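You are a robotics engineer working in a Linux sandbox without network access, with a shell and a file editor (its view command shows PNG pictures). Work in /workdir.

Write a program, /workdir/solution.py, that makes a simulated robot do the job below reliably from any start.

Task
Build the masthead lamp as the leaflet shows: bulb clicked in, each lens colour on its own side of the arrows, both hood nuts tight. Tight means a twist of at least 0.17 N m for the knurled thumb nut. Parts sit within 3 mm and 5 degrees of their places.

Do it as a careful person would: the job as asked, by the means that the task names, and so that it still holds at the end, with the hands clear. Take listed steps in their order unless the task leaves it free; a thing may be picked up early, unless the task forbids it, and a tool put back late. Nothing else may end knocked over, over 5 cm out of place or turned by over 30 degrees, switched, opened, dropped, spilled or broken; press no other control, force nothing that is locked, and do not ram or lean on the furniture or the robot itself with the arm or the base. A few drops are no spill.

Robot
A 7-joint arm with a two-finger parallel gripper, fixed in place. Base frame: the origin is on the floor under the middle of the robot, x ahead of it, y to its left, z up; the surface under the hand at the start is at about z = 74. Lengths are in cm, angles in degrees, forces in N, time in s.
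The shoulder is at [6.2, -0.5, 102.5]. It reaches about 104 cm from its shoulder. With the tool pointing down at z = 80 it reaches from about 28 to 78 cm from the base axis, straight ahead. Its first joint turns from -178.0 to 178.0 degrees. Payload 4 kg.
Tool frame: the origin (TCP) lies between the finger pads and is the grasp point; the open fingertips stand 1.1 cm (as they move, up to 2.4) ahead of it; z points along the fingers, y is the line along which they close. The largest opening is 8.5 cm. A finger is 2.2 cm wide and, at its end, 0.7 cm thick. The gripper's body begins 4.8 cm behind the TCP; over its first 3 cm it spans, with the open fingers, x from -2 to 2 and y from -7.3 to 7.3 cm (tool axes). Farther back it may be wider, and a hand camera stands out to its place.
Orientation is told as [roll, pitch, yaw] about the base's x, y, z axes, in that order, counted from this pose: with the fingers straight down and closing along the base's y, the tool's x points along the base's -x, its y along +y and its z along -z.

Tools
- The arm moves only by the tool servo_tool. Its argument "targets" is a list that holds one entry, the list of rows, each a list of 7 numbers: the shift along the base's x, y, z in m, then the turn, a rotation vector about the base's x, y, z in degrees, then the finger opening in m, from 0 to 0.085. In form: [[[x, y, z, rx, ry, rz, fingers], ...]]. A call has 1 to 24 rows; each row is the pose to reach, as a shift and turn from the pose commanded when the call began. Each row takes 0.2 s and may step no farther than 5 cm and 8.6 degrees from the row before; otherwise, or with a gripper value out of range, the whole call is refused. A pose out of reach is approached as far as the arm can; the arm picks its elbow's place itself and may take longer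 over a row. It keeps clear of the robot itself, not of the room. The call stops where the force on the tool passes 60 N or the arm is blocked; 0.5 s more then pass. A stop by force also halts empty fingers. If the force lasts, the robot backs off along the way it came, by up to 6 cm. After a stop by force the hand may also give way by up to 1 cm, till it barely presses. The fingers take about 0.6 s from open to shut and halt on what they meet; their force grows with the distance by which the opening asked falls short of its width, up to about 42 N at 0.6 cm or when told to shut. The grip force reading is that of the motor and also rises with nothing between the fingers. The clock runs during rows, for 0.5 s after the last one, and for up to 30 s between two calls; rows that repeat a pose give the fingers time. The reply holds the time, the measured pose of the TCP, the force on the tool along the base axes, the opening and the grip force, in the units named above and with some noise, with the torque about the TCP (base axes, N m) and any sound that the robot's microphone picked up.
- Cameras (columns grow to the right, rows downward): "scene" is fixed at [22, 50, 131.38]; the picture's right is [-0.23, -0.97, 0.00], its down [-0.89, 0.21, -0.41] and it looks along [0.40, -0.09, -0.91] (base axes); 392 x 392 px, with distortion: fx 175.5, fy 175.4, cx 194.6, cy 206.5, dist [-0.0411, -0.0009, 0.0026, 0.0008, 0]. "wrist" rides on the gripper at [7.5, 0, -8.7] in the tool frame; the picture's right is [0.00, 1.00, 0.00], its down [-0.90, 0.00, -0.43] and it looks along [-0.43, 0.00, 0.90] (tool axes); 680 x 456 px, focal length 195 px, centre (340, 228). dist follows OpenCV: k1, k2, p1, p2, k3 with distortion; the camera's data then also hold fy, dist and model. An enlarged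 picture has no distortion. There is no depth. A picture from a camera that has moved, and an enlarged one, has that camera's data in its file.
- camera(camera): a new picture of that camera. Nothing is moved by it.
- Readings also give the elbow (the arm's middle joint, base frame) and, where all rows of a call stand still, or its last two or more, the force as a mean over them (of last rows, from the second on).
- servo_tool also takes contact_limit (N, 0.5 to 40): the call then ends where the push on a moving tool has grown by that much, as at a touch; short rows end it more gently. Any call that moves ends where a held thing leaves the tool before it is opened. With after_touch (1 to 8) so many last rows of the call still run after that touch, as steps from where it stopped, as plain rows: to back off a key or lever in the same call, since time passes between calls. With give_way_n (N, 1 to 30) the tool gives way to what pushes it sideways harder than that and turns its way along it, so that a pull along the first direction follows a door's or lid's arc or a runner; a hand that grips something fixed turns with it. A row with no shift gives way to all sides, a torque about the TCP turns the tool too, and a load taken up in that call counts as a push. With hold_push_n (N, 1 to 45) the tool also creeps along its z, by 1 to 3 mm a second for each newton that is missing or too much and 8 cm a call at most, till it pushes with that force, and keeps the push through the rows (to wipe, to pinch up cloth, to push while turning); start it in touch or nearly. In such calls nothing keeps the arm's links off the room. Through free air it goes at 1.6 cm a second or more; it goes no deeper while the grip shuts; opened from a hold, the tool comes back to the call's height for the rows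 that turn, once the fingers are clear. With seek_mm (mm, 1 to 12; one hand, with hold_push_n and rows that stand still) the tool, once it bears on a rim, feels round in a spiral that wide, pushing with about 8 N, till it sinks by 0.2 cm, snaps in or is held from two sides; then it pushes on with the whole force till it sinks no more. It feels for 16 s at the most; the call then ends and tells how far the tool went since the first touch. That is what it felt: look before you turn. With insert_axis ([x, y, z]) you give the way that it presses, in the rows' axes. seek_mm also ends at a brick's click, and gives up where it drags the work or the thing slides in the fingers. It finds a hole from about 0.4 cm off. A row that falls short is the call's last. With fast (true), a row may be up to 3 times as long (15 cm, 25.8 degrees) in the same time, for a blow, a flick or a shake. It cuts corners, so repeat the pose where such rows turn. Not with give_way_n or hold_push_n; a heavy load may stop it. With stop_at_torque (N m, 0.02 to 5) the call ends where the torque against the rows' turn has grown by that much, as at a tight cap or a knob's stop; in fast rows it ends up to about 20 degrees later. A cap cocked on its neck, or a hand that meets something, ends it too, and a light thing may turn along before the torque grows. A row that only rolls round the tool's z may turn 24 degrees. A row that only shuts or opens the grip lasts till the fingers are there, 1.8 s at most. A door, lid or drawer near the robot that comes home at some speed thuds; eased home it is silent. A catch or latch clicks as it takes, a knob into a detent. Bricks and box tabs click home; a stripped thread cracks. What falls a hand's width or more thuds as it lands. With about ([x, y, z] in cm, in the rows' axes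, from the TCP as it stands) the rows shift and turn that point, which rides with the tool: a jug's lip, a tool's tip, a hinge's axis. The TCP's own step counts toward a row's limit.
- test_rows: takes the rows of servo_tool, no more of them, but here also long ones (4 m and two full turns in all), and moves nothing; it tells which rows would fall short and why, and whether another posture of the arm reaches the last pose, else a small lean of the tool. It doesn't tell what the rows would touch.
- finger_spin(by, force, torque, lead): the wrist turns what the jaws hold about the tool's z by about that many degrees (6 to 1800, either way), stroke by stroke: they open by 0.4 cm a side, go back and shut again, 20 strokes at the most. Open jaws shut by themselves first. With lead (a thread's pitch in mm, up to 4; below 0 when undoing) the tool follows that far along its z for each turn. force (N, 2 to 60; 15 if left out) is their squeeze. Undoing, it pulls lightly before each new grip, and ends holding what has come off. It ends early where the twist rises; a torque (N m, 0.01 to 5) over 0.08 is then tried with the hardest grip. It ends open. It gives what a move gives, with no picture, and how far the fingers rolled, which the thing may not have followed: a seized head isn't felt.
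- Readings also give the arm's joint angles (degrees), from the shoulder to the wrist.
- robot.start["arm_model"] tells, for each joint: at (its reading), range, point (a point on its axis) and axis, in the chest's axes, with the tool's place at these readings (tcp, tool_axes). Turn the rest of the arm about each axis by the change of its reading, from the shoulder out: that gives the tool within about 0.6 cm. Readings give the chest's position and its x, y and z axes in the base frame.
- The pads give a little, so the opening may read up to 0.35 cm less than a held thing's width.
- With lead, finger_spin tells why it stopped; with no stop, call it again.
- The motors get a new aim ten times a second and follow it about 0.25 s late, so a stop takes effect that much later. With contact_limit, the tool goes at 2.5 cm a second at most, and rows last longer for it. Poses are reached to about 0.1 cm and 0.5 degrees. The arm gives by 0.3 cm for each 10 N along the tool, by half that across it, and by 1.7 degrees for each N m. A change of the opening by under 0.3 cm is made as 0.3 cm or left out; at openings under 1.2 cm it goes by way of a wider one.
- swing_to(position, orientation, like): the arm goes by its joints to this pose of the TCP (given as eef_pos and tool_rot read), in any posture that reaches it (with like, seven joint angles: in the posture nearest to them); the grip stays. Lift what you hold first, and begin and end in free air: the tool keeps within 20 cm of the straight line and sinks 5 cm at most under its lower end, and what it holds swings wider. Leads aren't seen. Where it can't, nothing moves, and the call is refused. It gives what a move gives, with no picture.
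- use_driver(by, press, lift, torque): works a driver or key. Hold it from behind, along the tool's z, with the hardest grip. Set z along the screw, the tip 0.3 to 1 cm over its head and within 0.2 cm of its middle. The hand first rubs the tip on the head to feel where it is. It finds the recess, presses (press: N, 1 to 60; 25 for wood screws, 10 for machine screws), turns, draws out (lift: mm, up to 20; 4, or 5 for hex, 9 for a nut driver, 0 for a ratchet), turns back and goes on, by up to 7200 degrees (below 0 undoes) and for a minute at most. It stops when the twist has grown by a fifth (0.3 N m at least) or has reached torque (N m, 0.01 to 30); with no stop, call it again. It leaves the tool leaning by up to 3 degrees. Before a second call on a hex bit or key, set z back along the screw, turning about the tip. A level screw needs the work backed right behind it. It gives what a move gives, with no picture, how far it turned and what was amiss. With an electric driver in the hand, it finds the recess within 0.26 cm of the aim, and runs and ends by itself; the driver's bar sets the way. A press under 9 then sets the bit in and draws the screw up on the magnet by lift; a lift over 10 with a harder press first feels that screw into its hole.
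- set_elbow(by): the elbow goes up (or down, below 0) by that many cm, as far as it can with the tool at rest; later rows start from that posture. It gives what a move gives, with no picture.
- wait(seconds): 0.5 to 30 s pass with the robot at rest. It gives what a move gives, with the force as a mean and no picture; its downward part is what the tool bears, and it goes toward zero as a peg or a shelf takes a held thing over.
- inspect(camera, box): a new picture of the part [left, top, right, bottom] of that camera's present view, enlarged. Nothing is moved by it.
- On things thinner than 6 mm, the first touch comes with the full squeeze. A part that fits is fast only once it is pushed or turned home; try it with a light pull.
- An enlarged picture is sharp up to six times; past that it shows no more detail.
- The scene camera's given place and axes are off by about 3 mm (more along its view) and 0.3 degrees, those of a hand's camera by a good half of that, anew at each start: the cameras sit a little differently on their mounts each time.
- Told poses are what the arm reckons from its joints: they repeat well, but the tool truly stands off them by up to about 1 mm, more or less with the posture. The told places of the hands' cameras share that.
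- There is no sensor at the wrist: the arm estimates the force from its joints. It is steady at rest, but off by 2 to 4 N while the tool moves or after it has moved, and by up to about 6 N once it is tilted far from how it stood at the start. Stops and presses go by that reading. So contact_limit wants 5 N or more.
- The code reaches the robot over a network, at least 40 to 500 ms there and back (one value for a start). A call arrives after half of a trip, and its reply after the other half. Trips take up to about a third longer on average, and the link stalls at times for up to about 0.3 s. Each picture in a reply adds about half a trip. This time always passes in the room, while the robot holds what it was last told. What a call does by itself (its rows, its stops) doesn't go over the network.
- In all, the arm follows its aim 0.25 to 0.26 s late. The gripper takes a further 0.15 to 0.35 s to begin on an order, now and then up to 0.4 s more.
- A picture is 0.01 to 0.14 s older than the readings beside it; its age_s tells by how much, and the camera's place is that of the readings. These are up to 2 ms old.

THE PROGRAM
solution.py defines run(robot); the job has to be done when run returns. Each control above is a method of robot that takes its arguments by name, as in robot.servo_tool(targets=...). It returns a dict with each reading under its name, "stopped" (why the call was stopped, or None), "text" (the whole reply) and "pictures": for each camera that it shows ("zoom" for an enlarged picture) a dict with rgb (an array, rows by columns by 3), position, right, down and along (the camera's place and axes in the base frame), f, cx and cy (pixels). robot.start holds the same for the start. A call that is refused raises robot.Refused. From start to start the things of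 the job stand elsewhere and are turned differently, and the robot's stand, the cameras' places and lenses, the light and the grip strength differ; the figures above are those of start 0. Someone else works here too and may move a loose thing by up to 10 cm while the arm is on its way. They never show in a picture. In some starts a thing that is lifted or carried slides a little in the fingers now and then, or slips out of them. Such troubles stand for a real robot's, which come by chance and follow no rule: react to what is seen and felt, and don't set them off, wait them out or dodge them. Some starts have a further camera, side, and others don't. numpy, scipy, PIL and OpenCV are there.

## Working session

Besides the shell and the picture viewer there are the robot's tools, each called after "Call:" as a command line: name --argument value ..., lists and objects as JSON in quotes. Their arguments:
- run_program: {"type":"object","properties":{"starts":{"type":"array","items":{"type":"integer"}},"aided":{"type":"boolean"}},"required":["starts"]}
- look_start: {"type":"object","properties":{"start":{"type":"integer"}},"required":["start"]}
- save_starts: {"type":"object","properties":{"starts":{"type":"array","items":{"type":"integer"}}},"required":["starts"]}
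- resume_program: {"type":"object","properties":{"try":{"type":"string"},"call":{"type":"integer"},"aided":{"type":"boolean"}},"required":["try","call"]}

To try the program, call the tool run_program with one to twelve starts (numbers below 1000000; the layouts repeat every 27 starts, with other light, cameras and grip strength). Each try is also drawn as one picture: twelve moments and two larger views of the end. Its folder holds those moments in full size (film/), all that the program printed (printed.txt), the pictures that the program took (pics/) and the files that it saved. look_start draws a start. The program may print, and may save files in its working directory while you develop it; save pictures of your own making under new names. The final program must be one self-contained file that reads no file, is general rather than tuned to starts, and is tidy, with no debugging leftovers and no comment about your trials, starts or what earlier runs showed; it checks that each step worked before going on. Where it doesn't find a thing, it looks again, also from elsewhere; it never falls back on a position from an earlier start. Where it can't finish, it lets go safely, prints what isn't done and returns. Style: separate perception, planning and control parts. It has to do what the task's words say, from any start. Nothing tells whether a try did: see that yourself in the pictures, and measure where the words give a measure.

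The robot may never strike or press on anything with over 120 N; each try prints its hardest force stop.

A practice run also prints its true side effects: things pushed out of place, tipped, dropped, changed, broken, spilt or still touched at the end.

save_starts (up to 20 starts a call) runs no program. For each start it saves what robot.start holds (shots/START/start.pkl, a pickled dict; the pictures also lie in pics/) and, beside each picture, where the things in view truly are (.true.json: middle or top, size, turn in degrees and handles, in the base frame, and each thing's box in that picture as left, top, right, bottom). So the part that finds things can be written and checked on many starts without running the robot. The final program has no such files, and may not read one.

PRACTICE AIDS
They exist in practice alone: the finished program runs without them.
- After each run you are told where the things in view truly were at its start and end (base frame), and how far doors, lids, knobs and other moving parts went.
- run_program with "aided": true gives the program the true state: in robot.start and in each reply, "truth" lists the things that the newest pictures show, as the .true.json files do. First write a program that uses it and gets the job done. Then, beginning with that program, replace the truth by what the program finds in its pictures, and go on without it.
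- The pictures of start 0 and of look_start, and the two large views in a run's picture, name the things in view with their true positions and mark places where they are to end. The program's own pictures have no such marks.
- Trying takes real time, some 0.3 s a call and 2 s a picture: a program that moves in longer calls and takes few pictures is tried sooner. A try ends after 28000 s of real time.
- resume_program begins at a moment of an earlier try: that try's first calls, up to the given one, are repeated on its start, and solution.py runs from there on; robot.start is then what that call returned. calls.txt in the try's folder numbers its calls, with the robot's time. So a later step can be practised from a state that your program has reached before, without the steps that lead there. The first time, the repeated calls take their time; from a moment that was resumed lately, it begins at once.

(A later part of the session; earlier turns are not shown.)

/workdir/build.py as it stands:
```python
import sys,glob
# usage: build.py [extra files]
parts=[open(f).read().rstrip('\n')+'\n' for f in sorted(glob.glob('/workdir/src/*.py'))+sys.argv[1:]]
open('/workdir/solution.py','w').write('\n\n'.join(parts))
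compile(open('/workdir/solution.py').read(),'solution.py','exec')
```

```bash
cd /workdir && python3 build.py exp/debug.py && python3 -c "import solution" && cat lg.py && cat exp/debug.py | head -120
```

```text
import sys,re
# compact log view
for f in sys.argv[1:]:
    print('==',f)
    for l in open(f'runs/{f}/log.txt'):
        l=l.rstrip()
        if re.search(r"servo_tool \{'contact_limit': 7\}.*\| $|servo_tool \{'contact_limit': 7\}.*\|$|=> True|=> False|\] +(check_grip|release|refit|still_there|neighbours_moved|bring|fetch|insert|feel_towards|confirm|seen_near)\b|> wait",l): continue
        l=l.replace("servo_tool {'contact_limit': 7}",'touch').replace(' tilt 0.0','').replace('out of reach, approached as far as the arm can','oor').replace("'force': 15, ",'').replace('the twist at the wrist rose to the torque asked for','TORQUE')
        print(re.sub(r' +',' ',l)[:170])
# ---- development only
import pickle as _pk, time as _tm, os as _os, sys as _sys
np.set_printoptions(precision=2,suppress=True,linewidth=170)
_S=dict(n=0,b=None,calls=0,depth=0,truth={})
_log=open('log.txt','a') if _os.path.basename(_os.getcwd())!='workdir' else None
def _p(*a):
    b=_S['b']; t=b.arm.reading['t'] if b and hasattr(b,'arm') else 0
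    line=f"[{_S['calls']} {t:.0f}s] "+' '*_S['depth']+' '.join(str(x) for x in a)
    with open('log.txt','a') as f: f.write(line+'\n')
def _ov(v,items):
    im=np.ascontiguousarray(v.rgb[:,:,::-1]).copy()
    cols=[(255,0,255),(0,255,255),(255,255,0),(0,255,0),(0,128,255),(255,128,0),(255,255,255),(0,0,255)]
    for k,(shape,pose) in enumerate(items):
        E=shape.edges(pose.local(v.camera.p))
        if not len(E): continue
        P=pose.apply(E[:,:3]); P=P[v.sees(P,[(shape,pose)])]
        for u in v.project(P): cv2.circle(im,tuple((u*16).astype(int)),16,cols[k%8],-1,cv2.LINE_AA,4)
    return im
def _save(tag,views,items):
    for v in views:
        _S['n']+=1; name=f"o{_S['n']:03d}_{tag}"
        cv2.imwrite(name+'.jpg',_ov(v,items),[1,88])
        _pk.dump(dict(tool=(v.tool.p,v.tool.R),cam=(v.camera.p,v.camera.R),f=v.focal,c=v.centre,rgb=cv2.imencode('.png',v.rgb)[1],w=v.opening,items=[(_nm(s),p.p,p.R) for s,p in items]),open(name+'.pkl','wb'))
def _nm(s): return next((k for k,v in globals().items() if v is s and k.isupper()),'?')
def _fmt(a):
    if isinstance(a,Part): return a.name
    if isinstance(a,Shape): return _nm(a)
    if isinstance(a,Grasp): return f'G(tilt {angle_between(a.tool.R[:,2],-Z):.0f} cost {a.cost:.1f} op {a.opening:.1f})'
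    if isinstance(a,Pose):
        b=_S['b']; a=b.bench.lamp.inverse()@a if b.bench else a
        return f'P({a.p} {heading(a.R[:,0]) if abs(a.R[2,0])<.7 else heading(a.R[:,2]):.1f} tilt {angle_between(a.R[:,2],Z):.1f})'
    if isinstance(a,(list,dict)): return f'[{len(a)}]'
    if isinstance(a,(float,np.floating)): return f'{a:.2f}'
    return str(a)[:40]
_top=[0]
def _wrapfit(name):
    g=globals()[name]
    def h(*a,**k):
        _top[0]+=1
        try: r=g(*a,**k)
        finally: _top[0]-=1
        if _top[0]==0:
            if name=='find_part':
                _p('find',a[0].name,r and (f'{r.support:.2f}/{r.count}',_fmt(r.pose)))
                if len(a[1])==1: _save('find',a[1],[(a[0].shape,r.pose)] if r else [])
                else: _S['sv']=a[1]
            elif name=='calibrate': _p('calib',r[0].p-TOLD_MOUNT.p,f'{r[1].support:.2f}',r[1].pose.p,heading(r[1].pose.R[:,0]))
            elif name=='find_in_fingers':
                T=a[2].tool; P=T@a[1]; d=r.pose.apply(a[0].middle)-P.apply(a[0].middle)
                _p('fingers',_nm(a[0]),f'{r.support:.2f}/{r.count}','d(tool)',d@T.R,turn_vector(r.pose.R@P.R.T)@T.R); _save(name,[a[2]],[(a[0],r.pose),(a[0],P)][:1])
            elif name in('find_lamp',): _p('lamp',r and r.p)
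            else:
                T=a[2][0].tool; d=r.pose.apply(a[0].middle)-a[1].apply(a[0].middle)
                _p(name,_nm(a[0]),f'{r.support:.2f}/{r.count}','d(tool)',d@T.R,turn_vector(r.pose.R@a[1].R.T)@T.R)
                _save(_sys._getframe(1).f_code.co_name.strip('<>'),a[2],[(a[0],r.pose)])
        return r
    globals()[name]=h
for _n in ('refine','search','find_part','calibrate','find_lamp','find_in_fingers'): _wrapfit(_n)
def _T(p): return p and (p.p,p.R)
def _dump(b):
    _pk.dump(dict(model=vars(b.model)|dict(tool=_T(b.model.tool)),mount=_T(b.camera.mount),lamp=_T(b.bench.lamp),grey=b.grey,aim=_T(b.arm.aim),opening=b.arm.opening,parts=[(_T(p.pose),p.fitted,_T(p.seat)) for p in b.parts],held=b.held and b.parts.index(b.held),grip=_T(b.grip),grasp=b.grasp and (_T(b.grasp.tool),*b.grasp[1:]),taken=_T(b.taken_from)),open(f"state{_S['calls']:03d}.pkl",'wb'))
def _wrapm(cls,name):
    g=getattr(cls,name)
    def h(self,*a,**k):
        if cls is Builder: _S['b']=self
        t0=_tm.process_time()
        if cls is Builder: _p(name,*map(_fmt,a))
        if cls is Builder and name.startswith(('fit_','start_nut','tighten','click','recover','seek')) and self.bench: _dump(self)
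        _S['depth']+=1
        try: r=g(self,*a,**k)
        except Mishap as e:
            if not getattr(e,'seen',0): e.seen=1; _p('MISHAP',e); print(_S['calls'],end=' ')
            raise
        finally: _S['depth']-=1
        if name=='survey': _save('survey',_S['sv'],[(p.shape,p.pose) for p in self.parts if p.pose])
        if cls is Bench: _p(name,'->',r and [_fmt(x) for x in r],f'{_tm.process_time()-t0:.1f}s') if _sys._getframe(1).f_code.co_name!='detour' else None
        elif r is not None and name not in('fetch','refit'): _p(' =>',_fmt(r))
        return r
    setattr(cls,name,h)
for _n,_f in list(vars(Builder).items()):
    if callable(_f) and not isinstance(_f,staticmethod) and _n not in ('__init__','look_at','travel','build','cleared','rise','holding','feel_grip','attempt','persist','steps','try_seat','release'): _wrapm(Builder,_n)
for _n in ('choose','detour'): _wrapm(Bench,_n)
class _Robot:
    def __init__(s,r): s._r=r; s.start=r.start; s.Refused=r.Refused
    def __getattr__(s,name):
        g=getattr(s._r,name)
        def h(**k):
            try: r=g(**k)
            except s.Refused as e: _p('REFUSED',name,e); raise
            _S['calls']+=1
            extra=[l for l in r['text'].split('\n') if not l.startswith(('t:','eef_pos','tool_rot','ft_force','wrist_torque','grip_','joint','elbow','chest','mean force','picture','truth'))]
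            opts={a:b for a,b in k.items() if a not in('targets','box','camera','position','orientation','like')}
            if name not in('inspect','camera') and (extra or opts or r.get('stopped')):
                L=_S['b'].bench.lamp if _S['b'] and _S['b'].bench else Pose()
                _p('  >',name,opts,'at',L.local(r['eef_pos']),'F',r['ft_force'],'w',r['grip_width'],'|',' ; '.join(extra).replace('; the commanded pose now lies on the row\'s line, as far along as the tool got','').replace('the force on the tool changed by as much as was asked','touch'))
            return r
        return h
_run=run
def run(robot):
    _run(_Robot(robot))
```

Call:
run_program --starts '[3,8,17,18,20,21,23,24,25]'

```text
start 3: the program ran to its end; ended at 841 s after 217 calls; force stops 0; side effects: none; picture: runs/031_start3/film.png
truly, at the start (base frame, cm): red sector lens middle [65.5, 30.0, 78.2], turned 155.0 degrees; green sector lens middle [10.8, 68.4, 78.2], turned 84.0 degrees; white sector lens middle [17.8, 73.8, 78.2], turned -142.0 degrees; lamp hood middle [52.2, 23.5, 76.8], turned 130.0 degrees; masthead bulb middle [41.0, 32.1, 76.2], turned 131.0 degrees; knurled thumb nut middle [22.2, 65.5, 75.9], turned 173.0 degrees; knurled thumb nut middle [8.0, 60.0, 75.9], turned 115.0 degrees
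truly, at the end (base frame, cm): green sector lens middle [37.9, 49.1, 82.2], turned 168.0 degrees; lamp hood middle [40.8, 47.9, 86.8], turned -44.0 degrees; knurled thumb nut middle [46.7, 46.2, 86.4], turned 153.0 degrees; knurled thumb nut middle [39.1, 53.8, 86.4], turned -164.0 degrees; masthead lamp base middle [41.4, 48.5, 81.1], turned -45.0 degrees; lamp work board middle [39.2, 46.3, 75.1], turned -45.0 degrees; masthead lamp leaflet middle [63.3, 66.7, 87.3], turned -46.0 degrees
The lamp is built.

start 8: the program ran to its end; ended at 837 s after 235 calls; force stops 0; side effects: none; picture: runs/031_start8/film.png
truly, at the start (base frame, cm): red sector lens middle [39.5, 23.6, 78.2], turned 128.0 degrees; green sector lens middle [6.3, 44.0, 78.2], turned -109.0 degrees; white sector lens middle [26.6, 25.5, 78.2], turned 25.0 degrees; lamp hood middle [51.0, 12.2, 76.8], turned -42.0 degrees; masthead bulb middle [65.1, 12.9, 76.2], turned 18.0 degrees; knurled thumb nut middle [29.9, 64.1, 75.9], turned -152.0 degrees; knurled thumb nut middle [20.0, 42.9, 75.9], turned 7.0 degrees; masthead lamp base middle [37.8, 37.8, 81.1], turned -45.0 degrees; lamp work board middle [35.7, 35.7, 75.1], turned -45.0 degrees; masthead lamp leaflet middle [53.4, 59.9, 87.3], turned -43.0 degrees
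truly, at the end (base frame, cm): white sector lens middle [40.1, 40.1, 82.2], turned 45.0 degrees; lamp hood middle [37.3, 37.3, 86.8], turned -45.0 degrees; knurled thumb nut middle [43.2, 35.6, 86.4], turned 88.0 degrees; knurled thumb nut middle [35.6, 43.2, 86.4], turned -32.0 degrees; masthead lamp base middle [37.8, 37.9, 81.1], turned -45.0 degrees; lamp work board middle [35.7, 35.7, 75.1], turned -45.0 degrees; masthead lamp leaflet middle [53.4, 59.9, 87.3], turned -43.0 degrees
The lamp is built.

start 17: the program ran to its end; ended at 870 s after 240 calls; force stops 0; side effects: none; picture: runs/031_start17/film.png
truly, at the start (base frame, cm): red sector lens middle [56.1, 24.9, 78.2], turned -129.0 degrees; green sector lens middle [10.5, 54.7, 78.2], turned 14.0 degrees; white sector lens middle [20.8, 57.4, 78.2], turned 168.0 degrees; lamp hood middle [48.5, 17.1, 76.8], turned 150.0 degrees; masthead bulb middle [34.9, 32.2, 76.2], turned -137.0 degrees; knurled thumb nut middle [36.5, 27.5, 75.9], turned 129.0 degrees; knurled thumb nut middle [42.8, 34.0, 75.9], turned -108.0 degrees; masthead lamp base middle [37.8, 44.9, 81.1], turned -45.0 degrees; lamp work board middle [35.7, 42.8, 75.1], turned -45.0 degrees
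truly, at the end (base frame, cm): red sector lens middle [38.5, 41.5, 82.2], turned -78.0 degrees; lamp hood middle [37.2, 44.3, 86.8], turned -45.0 degrees; knurled thumb nut middle [43.2, 42.7, 86.4], turned 133.0 degrees; knurled thumb nut middle [35.6, 50.3, 86.4], turned 43.0 degrees; masthead lamp base middle [37.8, 44.9, 81.1], turned -45.0 degrees; lamp work board middle [35.7, 42.8, 75.1], turned -45.0 degrees; masthead lamp leaflet middle [48.9, 71.8, 87.3], turned -49.0 degrees
The lamp is built.

start 18: the program ran to its end; ended at 1402 s after 491 calls; force stops 0; side effects: none; picture: runs/031_start18/film.png
truly, at the start (base frame, cm): red sector lens middle [28.2, 25.4, 78.2], turned -150.0 degrees; green sector lens middle [0.6, 54.1, 78.2], turned 129.0 degrees; white sector lens middle [14.9, 59.5, 78.2], turned 41.0 degrees; lamp hood middle [44.8, 18.2, 76.8], turned 36.0 degrees; masthead bulb middle [20.1, 30.6, 76.2], turned -33.0 degrees; knurled thumb nut middle [10.4, 40.7, 75.9], turned 32.0 degrees; knurled thumb nut middle [12.7, 68.0, 75.9], turned 75.0 degrees; masthead lamp base middle [30.7, 44.9, 81.1], turned -45.0 degrees; lamp work board middle [28.6, 42.8, 75.1], turned -45.0 degrees
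truly, at the end (base frame, cm): lamp hood middle [30.2, 44.3, 86.8], turned -45.0 degrees; knurled thumb nut middle [36.1, 42.7, 86.4], turned -42.0 degrees; knurled thumb nut middle [28.5, 50.3, 86.4], turned -79.0 degrees; masthead lamp base middle [30.7, 44.9, 81.1], turned -45.0 degrees; lamp work board middle [28.6, 42.8, 75.1], turned -45.0 degrees; masthead lamp leaflet middle [53.8, 63.1, 87.3], turned -40.0 degrees
198 Trouble: the part slipped out of the fingers.
249 Trouble: the nut is not between the fingers.
268 Trouble: the part slipped out of the fingers.
311 Trouble: the part slipped out of the fingers.
343 Trouble: the part slipped out of the fingers.
420 Trouble: the part slipped out of the fingers.
The lamp is built.

start 20: the program ran to its end; ended at 760 s after 223 calls; force stops 0; side effects: none; picture: runs/031_start20/film.png
truly, at the start (base frame, cm): red sector lens middle [76.6, 18.1, 78.2], turned -27.0 degrees; green sector lens middle [15.5, 57.5, 78.2], turned 36.0 degrees; white sector lens middle [24.8, 62.1, 78.2], turned -130.0 degrees; lamp hood middle [57.3, 9.5, 76.8], turned -20.0 degrees; masthead bulb middle [22.2, 35.8, 76.2], turned -82.0 degrees; knurled thumb nut middle [11.8, 46.7, 75.9], turned 157.0 degrees; knurled thumb nut middle [40.1, 18.5, 75.9], turned 96.0 degrees
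truly, at the end (base frame, cm): red sector lens middle [45.6, 34.5, 82.2], turned -79.0 degrees; green sector lens middle [41.4, 38.6, 82.2], turned 168.0 degrees; white sector lens middle [47.1, 40.2, 82.2], turned 45.0 degrees; lamp hood middle [44.3, 37.3, 86.8], turned -45.0 degrees; knurled thumb nut middle [42.7, 43.2, 86.4], turned -25.0 degrees; knurled thumb nut middle [50.2, 35.6, 86.4], turned 25.0 degrees; masthead lamp base middle [44.9, 37.9, 81.1], turned -45.0 degrees; lamp work board middle [42.8, 35.7, 75.1], turned -45.0 degrees; masthead lamp leaflet middle [67.6, 53.3, 87.3], turned -43.0 degrees
The lamp is built.

start 21: the program ran to its end; ended at 774 s after 223 calls; force stops 0; side effects: none; picture: runs/031_start21/film.png
truly, at the start (base frame, cm): red sector lens middle [46.3, 36.6, 78.2], turned 42.0 degrees; green sector lens middle [19.4, 66.5, 78.2], turned 169.0 degrees; white sector lens middle [8.9, 58.1, 78.2], turned 177.0 degrees; lamp hood middle [54.2, 25.0, 76.8], turned 131.0 degrees; masthead bulb middle [64.5, 28.6, 76.2], turned 84.0 degrees; masthead lamp base middle [37.8, 52.0, 81.1], turned -45.0 degrees; lamp work board middle [35.7, 49.9, 75.1], turned -45.0 degrees
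truly, at the end (base frame, cm): red sector lens middle [38.5, 48.5, 82.2], turned -78.0 degrees; lamp hood middle [37.3, 51.4, 86.8], turned -45.0 degrees; knurled thumb nut middle [43.2, 49.8, 86.4], turned 89.0 degrees; knurled thumb nut middle [35.6, 57.3, 86.4], turned 169.0 degrees; masthead lamp base middle [37.8, 52.0, 81.1], turned -45.0 degrees; lamp work board middle [35.7, 49.9, 75.1], turned -45.0 degrees; masthead lamp leaflet middle [53.7, 76.7, 87.3], turned -37.0 degrees
The lamp is built.

start 23: the program ran to its end; ended at 760 s after 208 calls; force stops 0; side effects: none; picture: runs/031_start23/film.png
truly, at the start (base frame, cm): red sector lens middle [51.8, 20.3, 78.2], turned -95.0 degrees; green sector lens middle [35.2, 45.2, 78.2], turned -157.0 degrees; white sector lens middle [17.2, 53.8, 78.2], turned 82.0 degrees; lamp hood middle [65.9, 9.9, 76.8], turned -60.0 degrees; masthead bulb middle [36.9, 24.6, 76.2], turned 125.0 degrees; knurled thumb nut middle [19.0, 42.1, 75.9], turned 140.0 degrees; knurled thumb nut middle [29.5, 49.2, 75.9], turned 90.0 degrees; masthead lamp base middle [48.4, 34.3, 81.1], turned -45.0 degrees; lamp work board middle [46.3, 32.2, 75.1], turned -45.0 degrees
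truly, at the end (base frame, cm): green sector lens middle [44.9, 35.0, 82.2], turned 169.0 degrees; white sector lens middle [50.6, 36.6, 82.2], turned 45.0 degrees; lamp hood middle [47.8, 33.8, 86.8], turned -44.0 degrees; knurled thumb nut middle [46.2, 39.7, 86.4], turned -33.0 degrees; knurled thumb nut middle [53.8, 32.1, 86.4], turned 72.0 degrees; masthead lamp base middle [48.4, 34.3, 81.1], turned -45.0 degrees; lamp work board middle [46.3, 32.2, 75.1], turned -45.0 degrees; masthead lamp leaflet middle [67.1, 54.3, 87.3], turned -49.0 degrees
The lamp is built.

start 24: the program ran to its end; ended at 982 s after 317 calls; force stops 0; side effects: none; picture: runs/031_start24/film.png
truly, at the start (base frame, cm): red sector lens middle [61.9, 26.5, 78.2], turned 155.0 degrees; green sector lens middle [13.4, 67.9, 78.2], turned 35.0 degrees; white sector lens middle [27.1, 35.9, 78.2], turned -67.0 degrees; lamp hood middle [48.3, 21.0, 76.8], turned 151.0 degrees; masthead bulb middle [38.9, 30.8, 76.2], turned -177.0 degrees; knurled thumb nut middle [16.0, 55.4, 75.9], turned -112.0 degrees; knurled thumb nut middle [24.9, 56.3, 75.9], turned -141.0 degrees; masthead lamp base middle [37.8, 44.9, 81.1], turned -45.0 degrees; lamp work board middle [35.7, 42.8, 75.1], turned -45.0 degrees; masthead lamp leaflet middle [60.5, 60.3, 87.3], turned -42.0 degrees
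truly, at the end (base frame, cm): red sector lens middle [38.6, 41.5, 82.2], turned -79.0 degrees; green sector lens middle [34.4, 45.6, 82.2], turned 168.0 degrees; white sector lens middle [40.1, 47.1, 82.2], turned 45.0 degrees; lamp hood middle [37.3, 44.4, 86.8], turned -45.0 degrees; knurled thumb nut middle [43.2, 42.7, 86.4], turned -142.0 degrees; knurled thumb nut middle [35.6, 50.3, 86.4], turned 54.0 degrees; masthead lamp base middle [37.8, 44.9, 81.1], turned -45.0 degrees; lamp work board middle [35.7, 42.8, 75.1], turned -45.0 degrees; masthead lamp leaflet middle [60.5, 60.3, 87.3], turned -42.0 degrees
182 Trouble: the nut is not between the fingers.
197 Trouble: the part slipped out of the fingers.
The lamp is built.

start 25: the program ran to its end; ended at 814 s after 236 calls; force stops 0; side effects: none; picture: runs/031_start25/film.png
truly, at the start (base frame, cm): red sector lens middle [57.5, -20.1, 78.2], turned 110.0 degrees; green sector lens middle [49.0, 44.5, 78.2], turned 103.0 degrees; white sector lens middle [37.6, 42.4, 78.2], turned -176.0 degrees; lamp hood middle [42.9, -19.3, 76.8], turned 160.0 degrees; masthead bulb middle [53.0, -7.5, 76.2], turned -159.0 degrees; knurled thumb nut middle [36.6, 1.8, 75.9], turned -18.0 degrees; knurled thumb nut middle [38.7, 30.1, 75.9], turned 82.0 degrees; masthead lamp base middle [53.5, 10.0, 81.1], turned -90.0 degrees; lamp work board middle [50.5, 10.0, 75.1], turned -90.0 degrees
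truly, at the end (base frame, cm): green sector lens middle [51.5, 12.9, 82.2], turned 124.0 degrees; lamp hood middle [52.6, 10.0, 86.8], turned -90.0 degrees; knurled thumb nut middle [55.7, 15.3, 86.4], turned 33.0 degrees; knurled thumb nut middle [55.7, 4.6, 86.4], turned 41.0 degrees; masthead lamp base middle [53.5, 10.0, 81.1], turned -90.0 degrees; lamp work board middle [50.5, 10.0, 75.1], turned -90.0 degrees; masthead lamp leaflet middle [82.2, 6.7, 87.3], turned -100.0 degrees
The lamp is built.
```

```bash
cd /workdir && python3 lg.py 031_start18 | sed -n '/start_nut/,$p' | head -230
```

```text
[162 318s] start_nut nut 112.50
[162 318s] choose -> ['G(tilt 0 cost 0.0 op 3.9)', 'P([-2.22 5.37 11.05] -30.0)'] 0.7s
[164 323s] find nut ('0.83/114', 'P([ 17.26 -11.37 0. ] 23.7)')
[164 323s] take nut G(tilt 0 cost 0.0 op 3.9)
[167 330s] refine NUT 0.85/114 d(tool) [-0.01 -0. 0. ] [-0. -0. -0.]
[171 337s] fingers NUT 0.77/83 d(tool) [ 0. -0.02 -0. ] [-0.02 -0.11 0. ]
[174 340s] refine LAMP 0.81/140 d(tool) [-0.04 -0.01 -0.01] [-0. -0. 0.09]
[175 342s] => -0.05
[176 344s] => -0.03
[177 344s] > finger_spin {'by': 360, 'torque': 0.3, 'lead': 1.0} at [-2.26 5.41 13.54] F [-0.1, -1.0, 0.0] w 3.57 | fingers rolled: 360.0 ; strokes: 4
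[178 375s] search NUT 0.86/115 d(tool) [ 0.08 -0.01 -0.02] [-0.51 -0.35 -0. ]
[178 375s] => P([-2.27 5.43 11.07] -30.0 tilt 0.6)
[178 375s] tighten nut
[180 377s] > finger_spin {'by': 720, 'torque': 0.3, 'lead': 1.0} at [-2.3 5.45 13.5 ] F [-3.3, 1.4, -0.8] w 3.53 | fingers rolled: 720.0 ; strokes: 6
[181 434s] search NUT 0.84/114 d(tool) [ 0.09 -0.02 0.1 ] [ 0.13 -0.45 -0. ]
[181 434s] => P([-2.28 5.43 10.85] -30.0 tilt 0.5)
[183 436s] > finger_spin {'by': 720, 'torque': 0.3, 'lead': 1.0} at [-2.24 5.37 13.37] F [0.0, 1.8, 0.2] w 3.53 | fingers rolled: 720.0 ; strokes: 6
[184 493s] search NUT 0.87/115 d(tool) [ 0.02 -0.01 0.09] [0.29 0.35 0. ]
[184 493s] => P([-2.31 5.44 10.66] -30.0 tilt 0.4)
[186 495s] > finger_spin {'by': 720, 'torque': 0.3, 'lead': 1.0} at [-2.26 5.4 13.57] F [-0.6, 0.5, -1.0] w 3.53 | fingers rolled: 349.0 ; strokes: 5 ; stopped: TORQUE
[187 534s] search NUT 0.86/114 d(tool) [ 0.01 -0.07 0.07] [-0.98 -0.61 -0.01]
[187 534s] => P([-2.33 5.39 10.55] -30.0 tilt 0.7)
[189 536s] > finger_spin {'by': 720, 'torque': 0.3, 'lead': 1.0} at [-2.35 5.4 13.53] F [-0.8, -0.2, -0.4] w 3.53 | fingers rolled: 1.0 ; strokes: 2 ; stopped: TORQUE
[190 547s] search NUT 0.84/114 d(tool) [-0.02 -0.01 -0.01] [ 0.09 -0.27 -0.01]
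[190 547s] => P([-2.31 5.37 10.56] -30.0 tilt 0.8)
[190 547s] start_nut nut -112.50
[190 547s] choose -> ['G(tilt 0 cost 0.0 op 3.9)', 'P([-2.22 -5.37 11.05] 105.0)'] 0.2s
[193 552s] find nut ('0.85/115', 'P([ -3.61 -29.1 0. ] 2.7)')
[193 552s] take nut G(tilt 0 cost 0.0 op 3.9)
[196 559s] refine NUT 0.84/114 d(tool) [ 0.02 0.03 -0. ] [-0. 0. -0.]
[198 560s] > servo_tool {} at [ -3.59 -28.98 10.06] F [-1.4, 1.0, 0.3] w 0.0 | stopped in row 8: the held thing left the tool; the commanded pose is now the measured one
[198 563s] MISHAP the part slipped out of the fingers
[198 563s] recover
[200 566s] start_nut nut -112.50
[200 566s] seek nut
[200 566s] survey
[206 574s] find nut ('0.74/263', 'P([ -6.89 -28.53 1.4 ] -174.6 tilt 180.0)')
[206 574s] choose -> ['G(tilt 135 cost 3.8 op 3.9)', 'P([ 0.36 -23.36 1.24] 45.0 tilt 90.0)'] 1.0s
[209 587s] find nut ('0.68/131', 'P([ -6.87 -28.46 1.4 ] -175.3 tilt 180.0)')
[209 587s] take nut G(tilt 135 cost 3.8 op 3.9)
[212 595s] refine NUT 0.87/123 d(tool) [ 0.07 -0.04 -0.07] [-0. -0. -0.]
[213 597s] lower P([ 0.36 -23.36 1.24] 45.0 tilt 90.0)
[218 611s] fingers NUT 0.91/100 d(tool) [ 0.05 -0.04 0.1 ] [-0.01 4.08 -0.17]
[221 616s] > touch at [ -0.42 -22.55 2.6 ] F [-1.0, -0.9, 2.4] w 2.31 | stopped in row 10: touch
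[221 619s] => -0.06
[223 622s] seek nut
[223 622s] survey
[229 633s] find nut ('0.71/273', 'P([ 1.68 -24.54 1.24] 136.2 tilt 90.0)')
[229 633s] choose -> ['G(tilt 45 cost 3.8 op 3.9)', 'P([ 1. -21. 0.] 165.0)'] 0.3s
[231 643s] find nut ('0.68/130', 'P([ 1.63 -24.59 1.24] 134.8 tilt 90.0)')
[231 643s] take nut G(tilt 45 cost 3.8 op 3.9)
[234 649s] refine NUT 0.66/129 d(tool) [-0.01 -0.01 -0.01] [ 0.1 -0. -0.1]
[235 651s] lower P([ 1. -21. 0.] 165.0)
[238 658s] fingers NUT 0.75/103 d(tool) [ 0.27 0.12 -0.15] [-0.4 9.34 1.08]
[241 664s] > touch at [ 2.29 -21.25 2.28] F [0.1, 0.4, 1.7] w 2.31 | stopped in row 11: touch
[241 667s] => -0.27
[243 671s] choose -> ['G(tilt 0 cost 0.0 op 3.9)', 'P([-2.22 -5.37 11.05] -120.0)'] 0.1s
[246 679s] find nut ('0.77/114', 'P([ 0.39 -20.74 0. ] 11.0)')
[246 679s] take nut G(tilt 0 cost 0.0 op 3.9)
[249 686s] refine NUT 0.03/114 d(tool) [ 0.01 -0.03 0. ] [ 0. -0. -0.]
[249 686s] MISHAP the nut is not between the fingers
[249 686s] recover
[251 689s] start_nut nut -112.50
[251 689s] choose -> ['G(tilt 0 cost 0.0 op 3.9)', 'P([-2.22 -5.37 11.05] -120.0)'] 0.1s
[253 690s] find nut None
[253 690s] seek nut
[253 690s] survey
[260 700s] find nut ('0.75/264', 'P([ -8.23 -19.78 1.4 ] -179.0 tilt 180.0)')
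[260 700s] choose -> ['G(tilt 135 cost 3.8 op 3.9)', 'P([ -4.77 -15.87 1.24] 105.0 tilt 90.0)'] 0.8s
[263 714s] find nut ('0.71/131', 'P([ -8.16 -19.81 1.4 ] 179.3 tilt 180.0)')
[263 714s] take nut G(tilt 135 cost 3.8 op 3.9)
[266 721s] refine NUT 0.80/124 d(tool) [ 0.12 0. -0.12] [-0. -0. -0.]
[267 723s] lower P([ -4.77 -15.87 1.24] 105.0 tilt 90.0)
[268 723s] > servo_tool {} at [ -7.02 -19.86 9.18] F [0.1, 1.5, -1.1] w 0.0 | stopped in row 8: the held thing left the tool; the commanded pose is now the measured one
[268 725s] MISHAP the part slipped out of the fingers
[268 725s] recover
[271 728s] start_nut nut -112.50
[271 728s] seek nut
[271 728s] survey
[279 743s] find nut ('0.75/264', 'P([ -8.28 -19.84 1.4 ] -178.4 tilt 180.0)')
[279 743s] choose -> ['G(tilt 135 cost 3.8 op 3.9)', 'P([ -4.77 -15.87 1.24] 105.0 tilt 90.0)'] 0.8s
[282 757s] find nut ('0.71/130', 'P([ -8.2 -19.87 1.4 ] -178.4 tilt 180.0)')
[282 757s] take nut G(tilt 135 cost 3.8 op 3.9)
[285 764s] refine NUT 0.83/125 d(tool) [ 0.07 -0.01 -0.07] [-0. -0. -0.]
[286 766s] lower P([ -4.77 -15.87 1.24] 105.0 tilt 90.0)
[291 780s] fingers NUT 0.84/97 d(tool) [ 0.04 -0.02 0.03] [ 0. -0.02 -0. ]
[294 786s] > touch at [ -4.52 -16.82 2.51] F [-0.2, 0.5, 2.6] w 2.31 | stopped in row 10: touch
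[294 788s] => 0.09
[296 792s] seek nut
[296 792s] survey
[302 801s] find nut ('0.59/251', 'P([ -3.69 -14.67 1.24] -167.3 tilt 90.0)')
[302 801s] choose -> None 0.0s
[302 801s] detour -> ['G(tilt 90 cost 0.0 op 3.9)', 'P([ -5.15 -14.32 1.2 ] -77.3 tilt 90.0)'] 0.5s
[304 810s] find nut ('0.89/134', 'P([ -4.82 -15.77 1.24] 104.8 tilt 90.0)')
[304 810s] choose -> None 0.0s
[304 810s] detour -> ['G(tilt 90 cost 0.0 op 3.9)', 'P([ -5.6 -14.65 1.2 ] -30.2 tilt 90.0)'] 0.5s
[306 817s] find nut ('0.82/126', 'P([ -4.7 -15.84 1.24] 104.6 tilt 90.0)')
[306 817s] take nut G(tilt 90 cost 0.0 op 3.9)
[309 824s] refine NUT 0.71/130 d(tool) [ 0.03 -0. 0. ] [ 0. 0. -0.05]
[310 826s] lower P([ -5.6 -14.65 1.2 ] -30.2 tilt 90.0)
[311 826s] > servo_tool {} at [ -4.93 -14.89 6.85] F [-0.1, -0.7, -1.1] w 0.0 | stopped in row 5: the held thing left the tool; the commanded pose is now the measured one
[311 828s] MISHAP the part slipped out of the fingers
[311 828s] recover
[314 832s] start_nut nut -112.50
[314 832s] seek nut
[314 832s] survey
[320 842s] find nut ('0.65/255', 'P([ -4.73 -13.87 1.24] -73.4 tilt 90.0)')
[320 842s] choose -> ['G(tilt 45 cost 3.8 op 3.9)', 'P([ -5. -15. 0.] 105.0)'] 0.3s
[322 852s] find nut ('0.79/115', 'P([ -4.77 -14. 1.24] -73.6 tilt 90.0)')
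[322 852s] take nut G(tilt 45 cost 3.8 op 3.9)
[325 860s] refine NUT 0.73/112 d(tool) [ 0.02 0.01 -0.02] [0.09 0. 0.09]
[326 862s] lower P([ -5. -15. 0.] 105.0)
[330 871s] fingers NUT 0.84/90 d(tool) [0.08 0.02 0.07] [0. 0.24 0.36]
[333 877s] > touch at [ -4.75 -16.33 2.46] F [0.5, -0.6, 2.0] w 2.39 | stopped in row 11: touch
[333 880s] => -0.13
[335 884s] choose -> ['G(tilt 0 cost 0.0 op 3.9)', 'P([-2.22 -5.37 11.05] -165.0)'] 0.1s
[337 887s] find nut ('0.78/114', 'P([ -5.19 -14.92 0. ] 115.5)')
[337 887s] take nut G(tilt 0 cost 0.0 op 3.9)
[341 896s] refine NUT 0.62/114 d(tool) [ 0.08 -0.02 0. ] [ 0. -0. -0.]
[343 898s] > servo_tool {} at [ -5.19 -14.85 6.46] F [-0.8, -1.5, -1.5] w 0.0 | stopped in row 5: the held thing left the tool; the commanded pose is now the measured one
[343 899s] MISHAP the part slipped out of the fingers
[343 899s] recover
[346 904s] start_nut nut -112.50
[346 904s] seek nut
[346 904s] survey
[353 914s] find nut ('0.79/262', 'P([ -4.94 -14.96 1.4 ] -179.1 tilt 180.0)')
[353 914s] choose -> ['G(tilt 135 cost 3.8 op 3.9)', 'P([ -4.77 -15.87 1.24] 105.0 tilt 90.0)'] 0.5s
[356 925s] find nut ('0.67/130', 'P([ -4.82 -15.02 1.4 ] 180.0 tilt 180.0)')
[356 925s] take nut G(tilt 135 cost 3.8 op 3.9)
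[360 934s] refine NUT 0.86/123 d(tool) [ 0.03 0.01 -0.03] [-0. 0. -0.]
[361 936s] lower P([ -4.77 -15.87 1.24] 105.0 tilt 90.0)
[365 947s] fingers NUT 0.83/94 d(tool) [0.04 0.02 0.03] [ 0. -0.09 -0.02]
[368 953s] > touch at [ -4.5 -16.87 2.52] F [-1.1, -1.5, 3.7] w 2.31 | stopped in row 10: touch
[368 956s] => 0.08
[370 960s] seek nut
[370 960s] survey
[376 968s] find nut ('0.58/251', 'P([ -3.85 -14.95 1.24] -158.2 tilt 90.0)')
[376 968s] choose -> None 0.0s
[376 968s] detour -> ['G(tilt 90 cost 0.0 op 3.9)', 'P([ -5.26 -14.35 1.2 ] -68.2 tilt 90.0)'] 0.3s
[378 976s] find nut ('0.76/137', 'P([ -5.24 -14.14 1.24] -73.7 tilt 90.0)')
[378 976s] choose -> ['G(tilt 45 cost 3.8 op 3.9)', 'P([ -2. -15. 0.] 165.0)'] 0.3s
[380 983s] find nut ('0.89/126', 'P([ -4.76 -15.87 1.24] 105.1 tilt 90.0)')
[380 983s] choose -> None 0.0s
[380 983s] detour -> ['G(tilt 90 cost 0.0 op 3.9)', 'P([ -5.61 -14.65 1.2 ] -29.9 tilt 90.0)'] 0.3s
[383 992s] find nut ('0.82/126', 'P([ -4.73 -15.92 1.24] 105.2 tilt 90.0)')
[383 992s] take nut G(tilt 90 cost 0.0 op 3.9)
[386 1000s] refine NUT 0.71/130 d(tool) [ 0.05 -0.01 0. ] [ 0. 0. -0.08]
[387 1002s] lower P([ -5.61 -14.65 1.2 ] -29.9 tilt 90.0)
[390 1009s] fingers NUT 0.71/97 d(tool) [-0.31 -0.07 0.03] [ 0.02 0.38 -0.31]
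[393 1016s] > touch at [ -5.22 -14.87 2.38] F [-0.8, -0.7, 1.6] w 2.29 | stopped in row 11: touch
[393 1018s] => -0.38
[395 1023s] choose -> ['G(tilt 45 cost 3.8 op 3.9)', 'P([ -5. -15. 0.] 105.0)'] 0.3s
[398 1032s] find nut ('0.85/115', 'P([ -5.63 -14.63 1.2 ] -31.0 tilt 90.0)')
[398 1032s] take nut G(tilt 45 cost 3.8 op 3.9)
[401 1040s] refine NUT 0.67/112 d(tool) [ 0.06 -0. -0.06] [ 0.32 -0. 0.32]
[402 1041s] lower P([ -5. -15. 0.] 105.0)
[406 1055s] fingers NUT 0.83/86 d(tool) [ 0.06 -0.02 0.13] [ 0. 2.08 -0.42]
[409 1060s] > touch at [ -4.66 -16.41 2.82] F [-0.3, 0.4, 2.1] w 2.31 | stopped in row 10: touch
[409 1063s] => 0.08
[411 1067s] choose -> ['G(tilt 0 cost 0.0 op 3.9)', 'P([-2.22 -5.37 11.05] -165.0)'] 0.1s
[413 1070s] find nut ('0.85/114', 'P([ -5. -15.14 0. ] 104.9)')
[413 1070s] take nut G(tilt 0 cost 0.0 op 3.9)
[417 1079s] refine NUT 0.85/114 d(tool) [ 0.03 0.02 -0. ] [-0. -0. -0.]
[420 1085s] > servo_tool {} at [ -4.5 -12.21 15.9 ] F [-0.7, 0.5, -1.6] w 0.0 | heard: thud ; stopped in row 5: the held thing left the tool; the commanded pose is now th
[420 1086s] MISHAP the part slipped out of the fingers
[420 1086s] recover
[423 1090s] start_nut nut -112.50
[423 1090s] seek nut
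[423 1090s] survey
[429 1097s] find nut ('0.78/265', 'P([ -4.62 -14.76 1.24] -123.9 tilt 90.0)')
[429 1097s] choose -> None 0.0s
[429 1097s] detour -> ['G(tilt 90 cost 0.0 op 3.9)', 'P([ -5.14 -14.31 1.2 ] -78.9 tilt 90.0)'] 0.3s
[431 1104s] find nut ('0.89/128', 'P([ -4.7 -14.78 1.24] -122.0 tilt 90.0)')
[431 1104s] take nut G(tilt 90 cost 0.0 op 3.9)
[434 1112s] refine NUT 0.88/114 d(tool) [0.05 0.01 0. ] [ 0. 0. -0.15]
[435 1113s] lower P([ -5.14 -14.31 1.2 ] -78.9 tilt 90.0)
[438 1118s] fingers NUT 0.84/78 d(tool) [0.05 0. 0.04] [-0. -0.12 -0.09]
[441 1124s] > touch at [ -4.94 -15.04 2.76] F [-0.1, 0.6, 1.3] w 2.31 | stopped in row 10: touch
[441 1126s] => 0.02
[443 1131s] choose -> ['G(tilt 45 cost 3.8 op 3.9)', 'P([ -2. -15. 0.] 165.0)'] 0.2s
[446 1138s] find nut ('0.92/130', 'P([ -5.06 -14.18 1.2 ] -78.9 tilt 90.0)')
[446 1138s] take nut G(tilt 45 cost 3.8 op 3.9)
[449 1145s] refine NUT 0.88/129 d(tool) [ 0.01 -0.02 0.01] [-0.02 -0. 0.02]
[450 1147s] lower P([ -2. -15. 0.] 165.0)
[455 1162s] fingers NUT 0.88/92 d(tool) [0.01 0.03 0.01] [-0.01 0.02 0.03]
[458 1168s] > touch at [ -0.7 -15.38 2.52] F [0.5, -0.4, 2.1] w 2.31 | stopped in row 10: touch
[458 1171s] => -0.06
[460 1175s] choose -> ['G(tilt 0 cost 0.0 op 3.9)', 'P([-2.22 -5.37 11.05] -120.0)'] 0.1s
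[463 1183s] find nut ('0.83/115', 'P([ -2.01 -15.05 0. ] 165.0)')
[463 1183s] take nut G(tilt 0 cost 0.0 op 3.9)
[467 1192s] refine NUT 0.82/114 d(tool) [0.05 0.02 0. ] [-0. 0. 0.]
[471 1200s] fingers NUT 0.73/78 d(tool) [0.03 0.08 0.03] [-0. 0. 0.06]
[474 1203s] refine LAMP 0.77/141 d(tool) [-0.02 -0. 0.03] [-0. -0. -0.03]
[475 1204s] => -0.04
[476 1206s] => -0.00
[477 1206s] > finger_spin {'by': 360, 'torque': 0.3, 'lead': 1.0} at [-2.25 -5.31 13.55] F [0.6, 0.1, -0.8] w 3.49 | fingers rolled: 360.0 ; strokes: 3
[478 1228s] search NUT 0.82/114 d(tool) [ 0.09 -0.02 0.02] [ 0.21 -0.39 0. ]
[478 1228s] => P([-2.2 -5.28 11.03] -120.0 tilt 0.4)
[478 1228s] tighten nut
[480 1229s] > finger_spin {'by': 720, 'torque': 0.3, 'lead': 1.0} at [-2.25 -5.34 13.54] F [-1.0, -1.2, -1.5] w 3.53 | fingers rolled: 720.0 ; strokes: 5
[481 1287s] search NUT 0.82/114 d(tool) [ 0.11 -0.01 0.09] [0.13 0.69 0.01]
[481 1287s] => P([-2.17 -5.26 10.85] -120.0 tilt 0.7)
[483 1288s] > finger_spin {'by': 720, 'torque': 0.3, 'lead': 1.0} at [-2.27 -5.31 13.38] F [-0.8, 0.7, 0.4] w 3.53 | fingers rolled: 720.0 ; strokes: 5
[484 1346s] search NUT 0.80/115 d(tool) [ 0. -0.02 0.12] [ 0.3 -1.13 -0.01]
[484 1346s] => P([-2.19 -5.26 10.64] -120.0 tilt 0.6)
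[486 1347s] > finger_spin {'by': 720, 'torque': 0.3, 'lead': 1.0} at [-2.29 -5.3 13.48] F [-1.5, -0.2, -0.9] w 3.53 | fingers rolled: 372.0 ; strokes: 4 ; stopped: TORQUE
[487 1386s] search NUT 0.82/114 d(tool) [ 0.03 -0.07 0.04] [-0.59 -0.16 -0.02]
[487 1386s] => P([-2.26 -5.25 10.55] -120.0 tilt 0.2)
[489 1388s] > finger_spin {'by': 720, 'torque': 0.3, 'lead': 1.0} at [-2.27 -5.28 13.57] F [-0.4, 0.5, -2.1] w 3.53 | fingers rolled: 1.0 ; strokes: 2 ; stopped: TORQUE
[490 1399s] search NUT 0.85/114 d(tool) [-0.04 0.01 0. ] [-0.08 -0.5 0. ]
[490 1399s] => P([-2.24 -5.29 10.55] -120.0 tilt 0.7)
[490 1399s] withdraw
```

View /workdir/runs/031_start18/film.png

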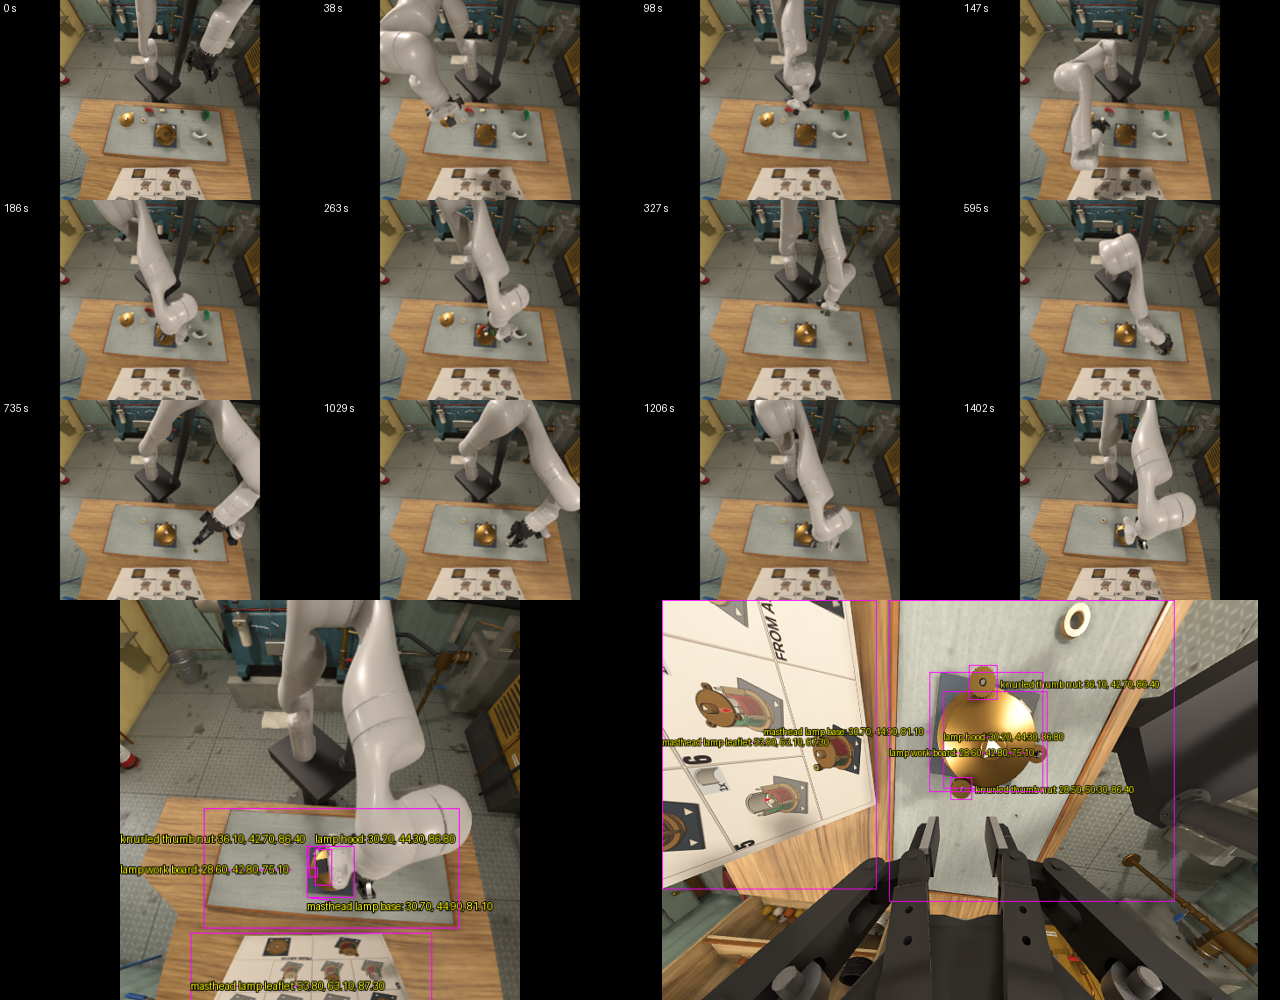

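```bash
cd /workdir && python3 lg.py 031_start24 | awk '/^\[1[6-9][0-9] |^\[2[0-7][0-9] /' | head -90
```

```text
[160 325s] find hood ('0.76/170', 'P([10.32 24.65 0. ] -163.9)')
[160 325s] take hood G(tilt 0 cost 0.0 op 4.4)
[163 329s] refine HOOD 0.81/124 d(tool) [-0.02 -0.01 -0. ] [-0. 0. -0.06]
[168 342s] fingers HOOD 0.81/129 d(tool) [0.01 0.07 0.51] [-0.29 -0.27 1.45]
[171 345s] refine LAMP 0.81/124 d(tool) [ 0.03 0.01 -0. ] [ 0. -0. -0.]
[172 346s] => -0.03
[173 346s] > touch at [-0.09 -0.02 14.28] F [-1.3, -0.6, 0.0] w 2.74 | stopped in row 9: touch
[173 348s] => 0.06
[176 351s] search HOOD 0.80/134 d(tool) [ 0.01 0.03 -0.07] [0.14 0.08 0.04]
[176 351s] => P([-0.03 0. 9.96] -0.0 tilt 0.2)
[176 351s] start_nut nut 112.50
[176 351s] choose -> ['G(tilt 0 cost 0.0 op 3.9)', 'P([-2.22 5.37 11.05] -0.0)'] 0.6s
[178 356s] find nut ('0.83/114', 'P([ 1.1 -17.2 0. ] 7.8)')
[179 356s] refine NUT 0.70/116 d(tool) [-0.05 0. -0. ] [ 0. -0. -0.]
[179 356s] take nut G(tilt 0 cost 0.0 op 3.9)
[182 365s] refine NUT 0.19/114 d(tool) [-0.02 0.06 -0. ] [ 0. -0. -0.]
[182 365s] MISHAP the nut is not between the fingers
[182 365s] recover
[184 368s] start_nut nut 112.50
[184 368s] choose -> ['G(tilt 0 cost 0.0 op 3.9)', 'P([-2.22 5.37 11.05] -0.0)'] 0.4s
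[186 370s] find nut ('0.65/76', 'P([ 3.72 -20.23 1.24] -85.2 tilt 90.0)')
[186 370s] choose -> None 0.0s
[186 370s] detour -> ['G(tilt 90 cost 0.0 op 2.8)', 'P([ 0.94 -17.3 1.2 ] -85.2 tilt 90.0)'] 0.4s
[188 373s] find nut ('0.82/114', 'P([ 3.97 -21.59 0. ] 0.0)')
[188 373s] choose -> ['G(tilt 0 cost 0.0 op 3.9)', 'P([-2.22 5.37 11.05] -15.0)'] 0.2s
[190 378s] find nut ('0.84/114', 'P([ 3.98 -21.54 0. ] 0.0)')
[191 378s] refine NUT 0.61/97 d(tool) [ 0.08 0.1 -0. ] [0. 0. 0.]
[191 378s] take nut G(tilt 0 cost 0.0 op 3.9)
[194 385s] refine NUT 0.84/114 d(tool) [-0.01 -0.02 0. ] [ 0. -0. 0.]
[197 388s] > servo_tool {} at [ 3.49 -20.75 10.24] F [-0.8, -0.5, 1.2] w 0.0 | stopped in row 1: the held thing left the tool; the commanded pose is now the measured one
[197 389s] MISHAP the part slipped out of the fingers
[197 389s] recover
[199 391s] start_nut nut 112.50
[199 391s] seek nut
[199 391s] survey
[205 398s] find nut ('0.75/231', 'P([ 7.95 -22.89 0. ] -4.0)')
[205 398s] find nut ('0.71/264', 'P([ 6.57 -19.19 1.4 ] -170.3 tilt 180.0)')
[205 398s] choose -> ['G(tilt 0 cost 0.0 op 3.9)', 'P([-2.22 5.37 11.05] -15.0)'] 0.4s
[207 415s] find nut ('0.84/114', 'P([ 8.02 -22.92 0. ] -4.0)')
[208 415s] refine NUT 0.72/128 d(tool) [0.06 0.03 0. ] [-0. 0. 0.]
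[208 415s] take nut G(tilt 0 cost 0.0 op 3.9)
[211 422s] refine NUT 0.84/114 d(tool) [ 0.07 0.04 -0. ] [-0. 0. -0.]
[215 428s] fingers NUT 0.70/77 d(tool) [0.03 0.04 0.03] [-0.02 0. 0.04]
[218 431s] refine LAMP 0.74/149 d(tool) [-0. -0.02 0.02] [0. 0. 0.04]
[219 433s] => 0.02
[220 434s] => 0.04
[221 434s] > finger_spin {'by': 360, 'torque': 0.3, 'lead': 1.0} at [-2.2 5.32 13.57] F [-0.4, 0.5, 0.7] w 3.53 | fingers rolled: 360.0 ; strokes: 4
[222 466s] search NUT 0.84/114 d(tool) [0.08 0.01 0.03] [ 0.04 0.21 -0. ]
[222 466s] => P([-2.26 5.45 11.02] -15.0 tilt 0.2)
[222 466s] tighten nut
[224 467s] > finger_spin {'by': 720, 'torque': 0.3, 'lead': 1.0} at [-2.22 5.33 13.62] F [-1.7, 1.6, -0.5] w 3.53 | fingers rolled: 720.0 ; strokes: 6
[225 525s] search NUT 0.84/114 d(tool) [0.06 0.01 0.11] [-0.3 0.14 -0.01]
[225 525s] => P([-2.25 5.43 10.84] -15.0 tilt 0.3)
[227 526s] > finger_spin {'by': 720, 'torque': 0.3, 'lead': 1.0} at [-2.22 5.33 13.42] F [-1.9, -0.8, -0.8] w 3.53 | fingers rolled: 720.0 ; strokes: 6
[228 584s] search NUT 0.84/114 d(tool) [ 0.01 -0. 0.11] [ 0.23 0.09 -0.01]
[228 584s] => P([-2.25 5.44 10.62] -15.0 tilt 0.2)
[230 585s] > finger_spin {'by': 720, 'torque': 0.3, 'lead': 1.0} at [-2.26 5.38 13.44] F [1.2, 0.3, -0.1] w 3.53 | fingers rolled: 364.0 ; strokes: 5 ; stopped: TORQUE
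[231 626s] search NUT 0.86/114 d(tool) [ 0.02 -0.05 0.06] [-0.61 -0.12 0.02]
[231 626s] => P([-2.28 5.41 10.52] -15.0 tilt 0.8)
[233 627s] > finger_spin {'by': 720, 'torque': 0.3, 'lead': 1.0} at [-2.25 5.38 13.57] F [-0.5, -1.5, -0.3] w 3.53 | fingers rolled: 2.0 ; strokes: 2 ; stopped: TORQUE
[234 638s] search NUT 0.83/114 d(tool) [ 0.03 -0.01 -0.04] [ 0.43 0.08 -0. ]
[234 638s] => P([-2.32 5.41 10.56] -15.0 tilt 0.4)
[234 638s] start_nut nut -112.50
[234 638s] choose -> ['G(tilt 135 cost 3.8 op 3.9)', 'P([ 4.23 -21.87 1.24] 105.0 tilt 90.0)'] 1.2s
[238 649s] find nut ('0.69/130', 'P([ 6.7 -19.23 1.4 ] -170.6 tilt 180.0)')
[238 649s] take nut G(tilt 135 cost 3.8 op 3.9)
[241 656s] refine NUT 0.86/123 d(tool) [ 0.1 -0.02 -0.1 ] [-0. -0. -0.]
[242 657s] lower P([ 4.23 -21.87 1.24] 105.0 tilt 90.0)
[247 671s] fingers NUT 0.86/93 d(tool) [-0. -0. -0.] [-0.02 0.18 0.12]
[250 676s] > touch at [ 4.5 -22.8 2.56] F [-3.2, -3.8, 1.2] w 2.32 | stopped in row 10: touch
[250 678s] => 0.16
[252 682s] seek nut
[252 682s] survey
[258 690s] find nut ('0.76/292', 'P([ 4.2 -21.93 1.24] 105.5 tilt 90.0)')
[258 690s] choose -> None 0.0s
[258 690s] detour -> ['G(tilt 90 cost 0.0 op 3.9)', 'P([ 3.39 -20.65 1.2 ] -29.5 tilt 90.0)'] 0.4s
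[260 699s] find nut ('0.76/126', 'P([ 4.29 -22.01 1.24] 106.3 tilt 90.0)')
[260 699s] take nut G(tilt 90 cost 0.0 op 3.9)
[263 705s] refine NUT 0.70/130 d(tool) [0.01 0.05 0. ] [-0. -0. 0.15]
[264 707s] lower P([ 3.39 -20.65 1.2 ] -29.5 tilt 90.0)
[267 714s] fingers NUT 0.70/96 d(tool) [-0.39 0.06 0.61] [-0.26 2.91 -0.15]
[270 719s] > touch at [ 3.71 -20.78 2.74] F [-3.1, 0.4, 2.7] w 2.32 | stopped in row 11: touch
[270 722s] => -0.54
[272 725s] choose -> ['G(tilt 45 cost 3.8 op 3.9)', 'P([ 1. -21. 0.] 105.0)'] 0.3s
[275 733s] find nut ('0.79/114', 'P([ 3.27 -20.52 1.2 ] -29.8 tilt 90.0)')
[275 733s] take nut G(tilt 45 cost 3.8 op 3.9)
[278 741s] refine NUT 0.78/112 d(tool) [ 0.07 -0.01 -0.07] [-0.16 0. -0.16]
[279 743s] lower P([ 1. -21. 0.] 105.0)
```

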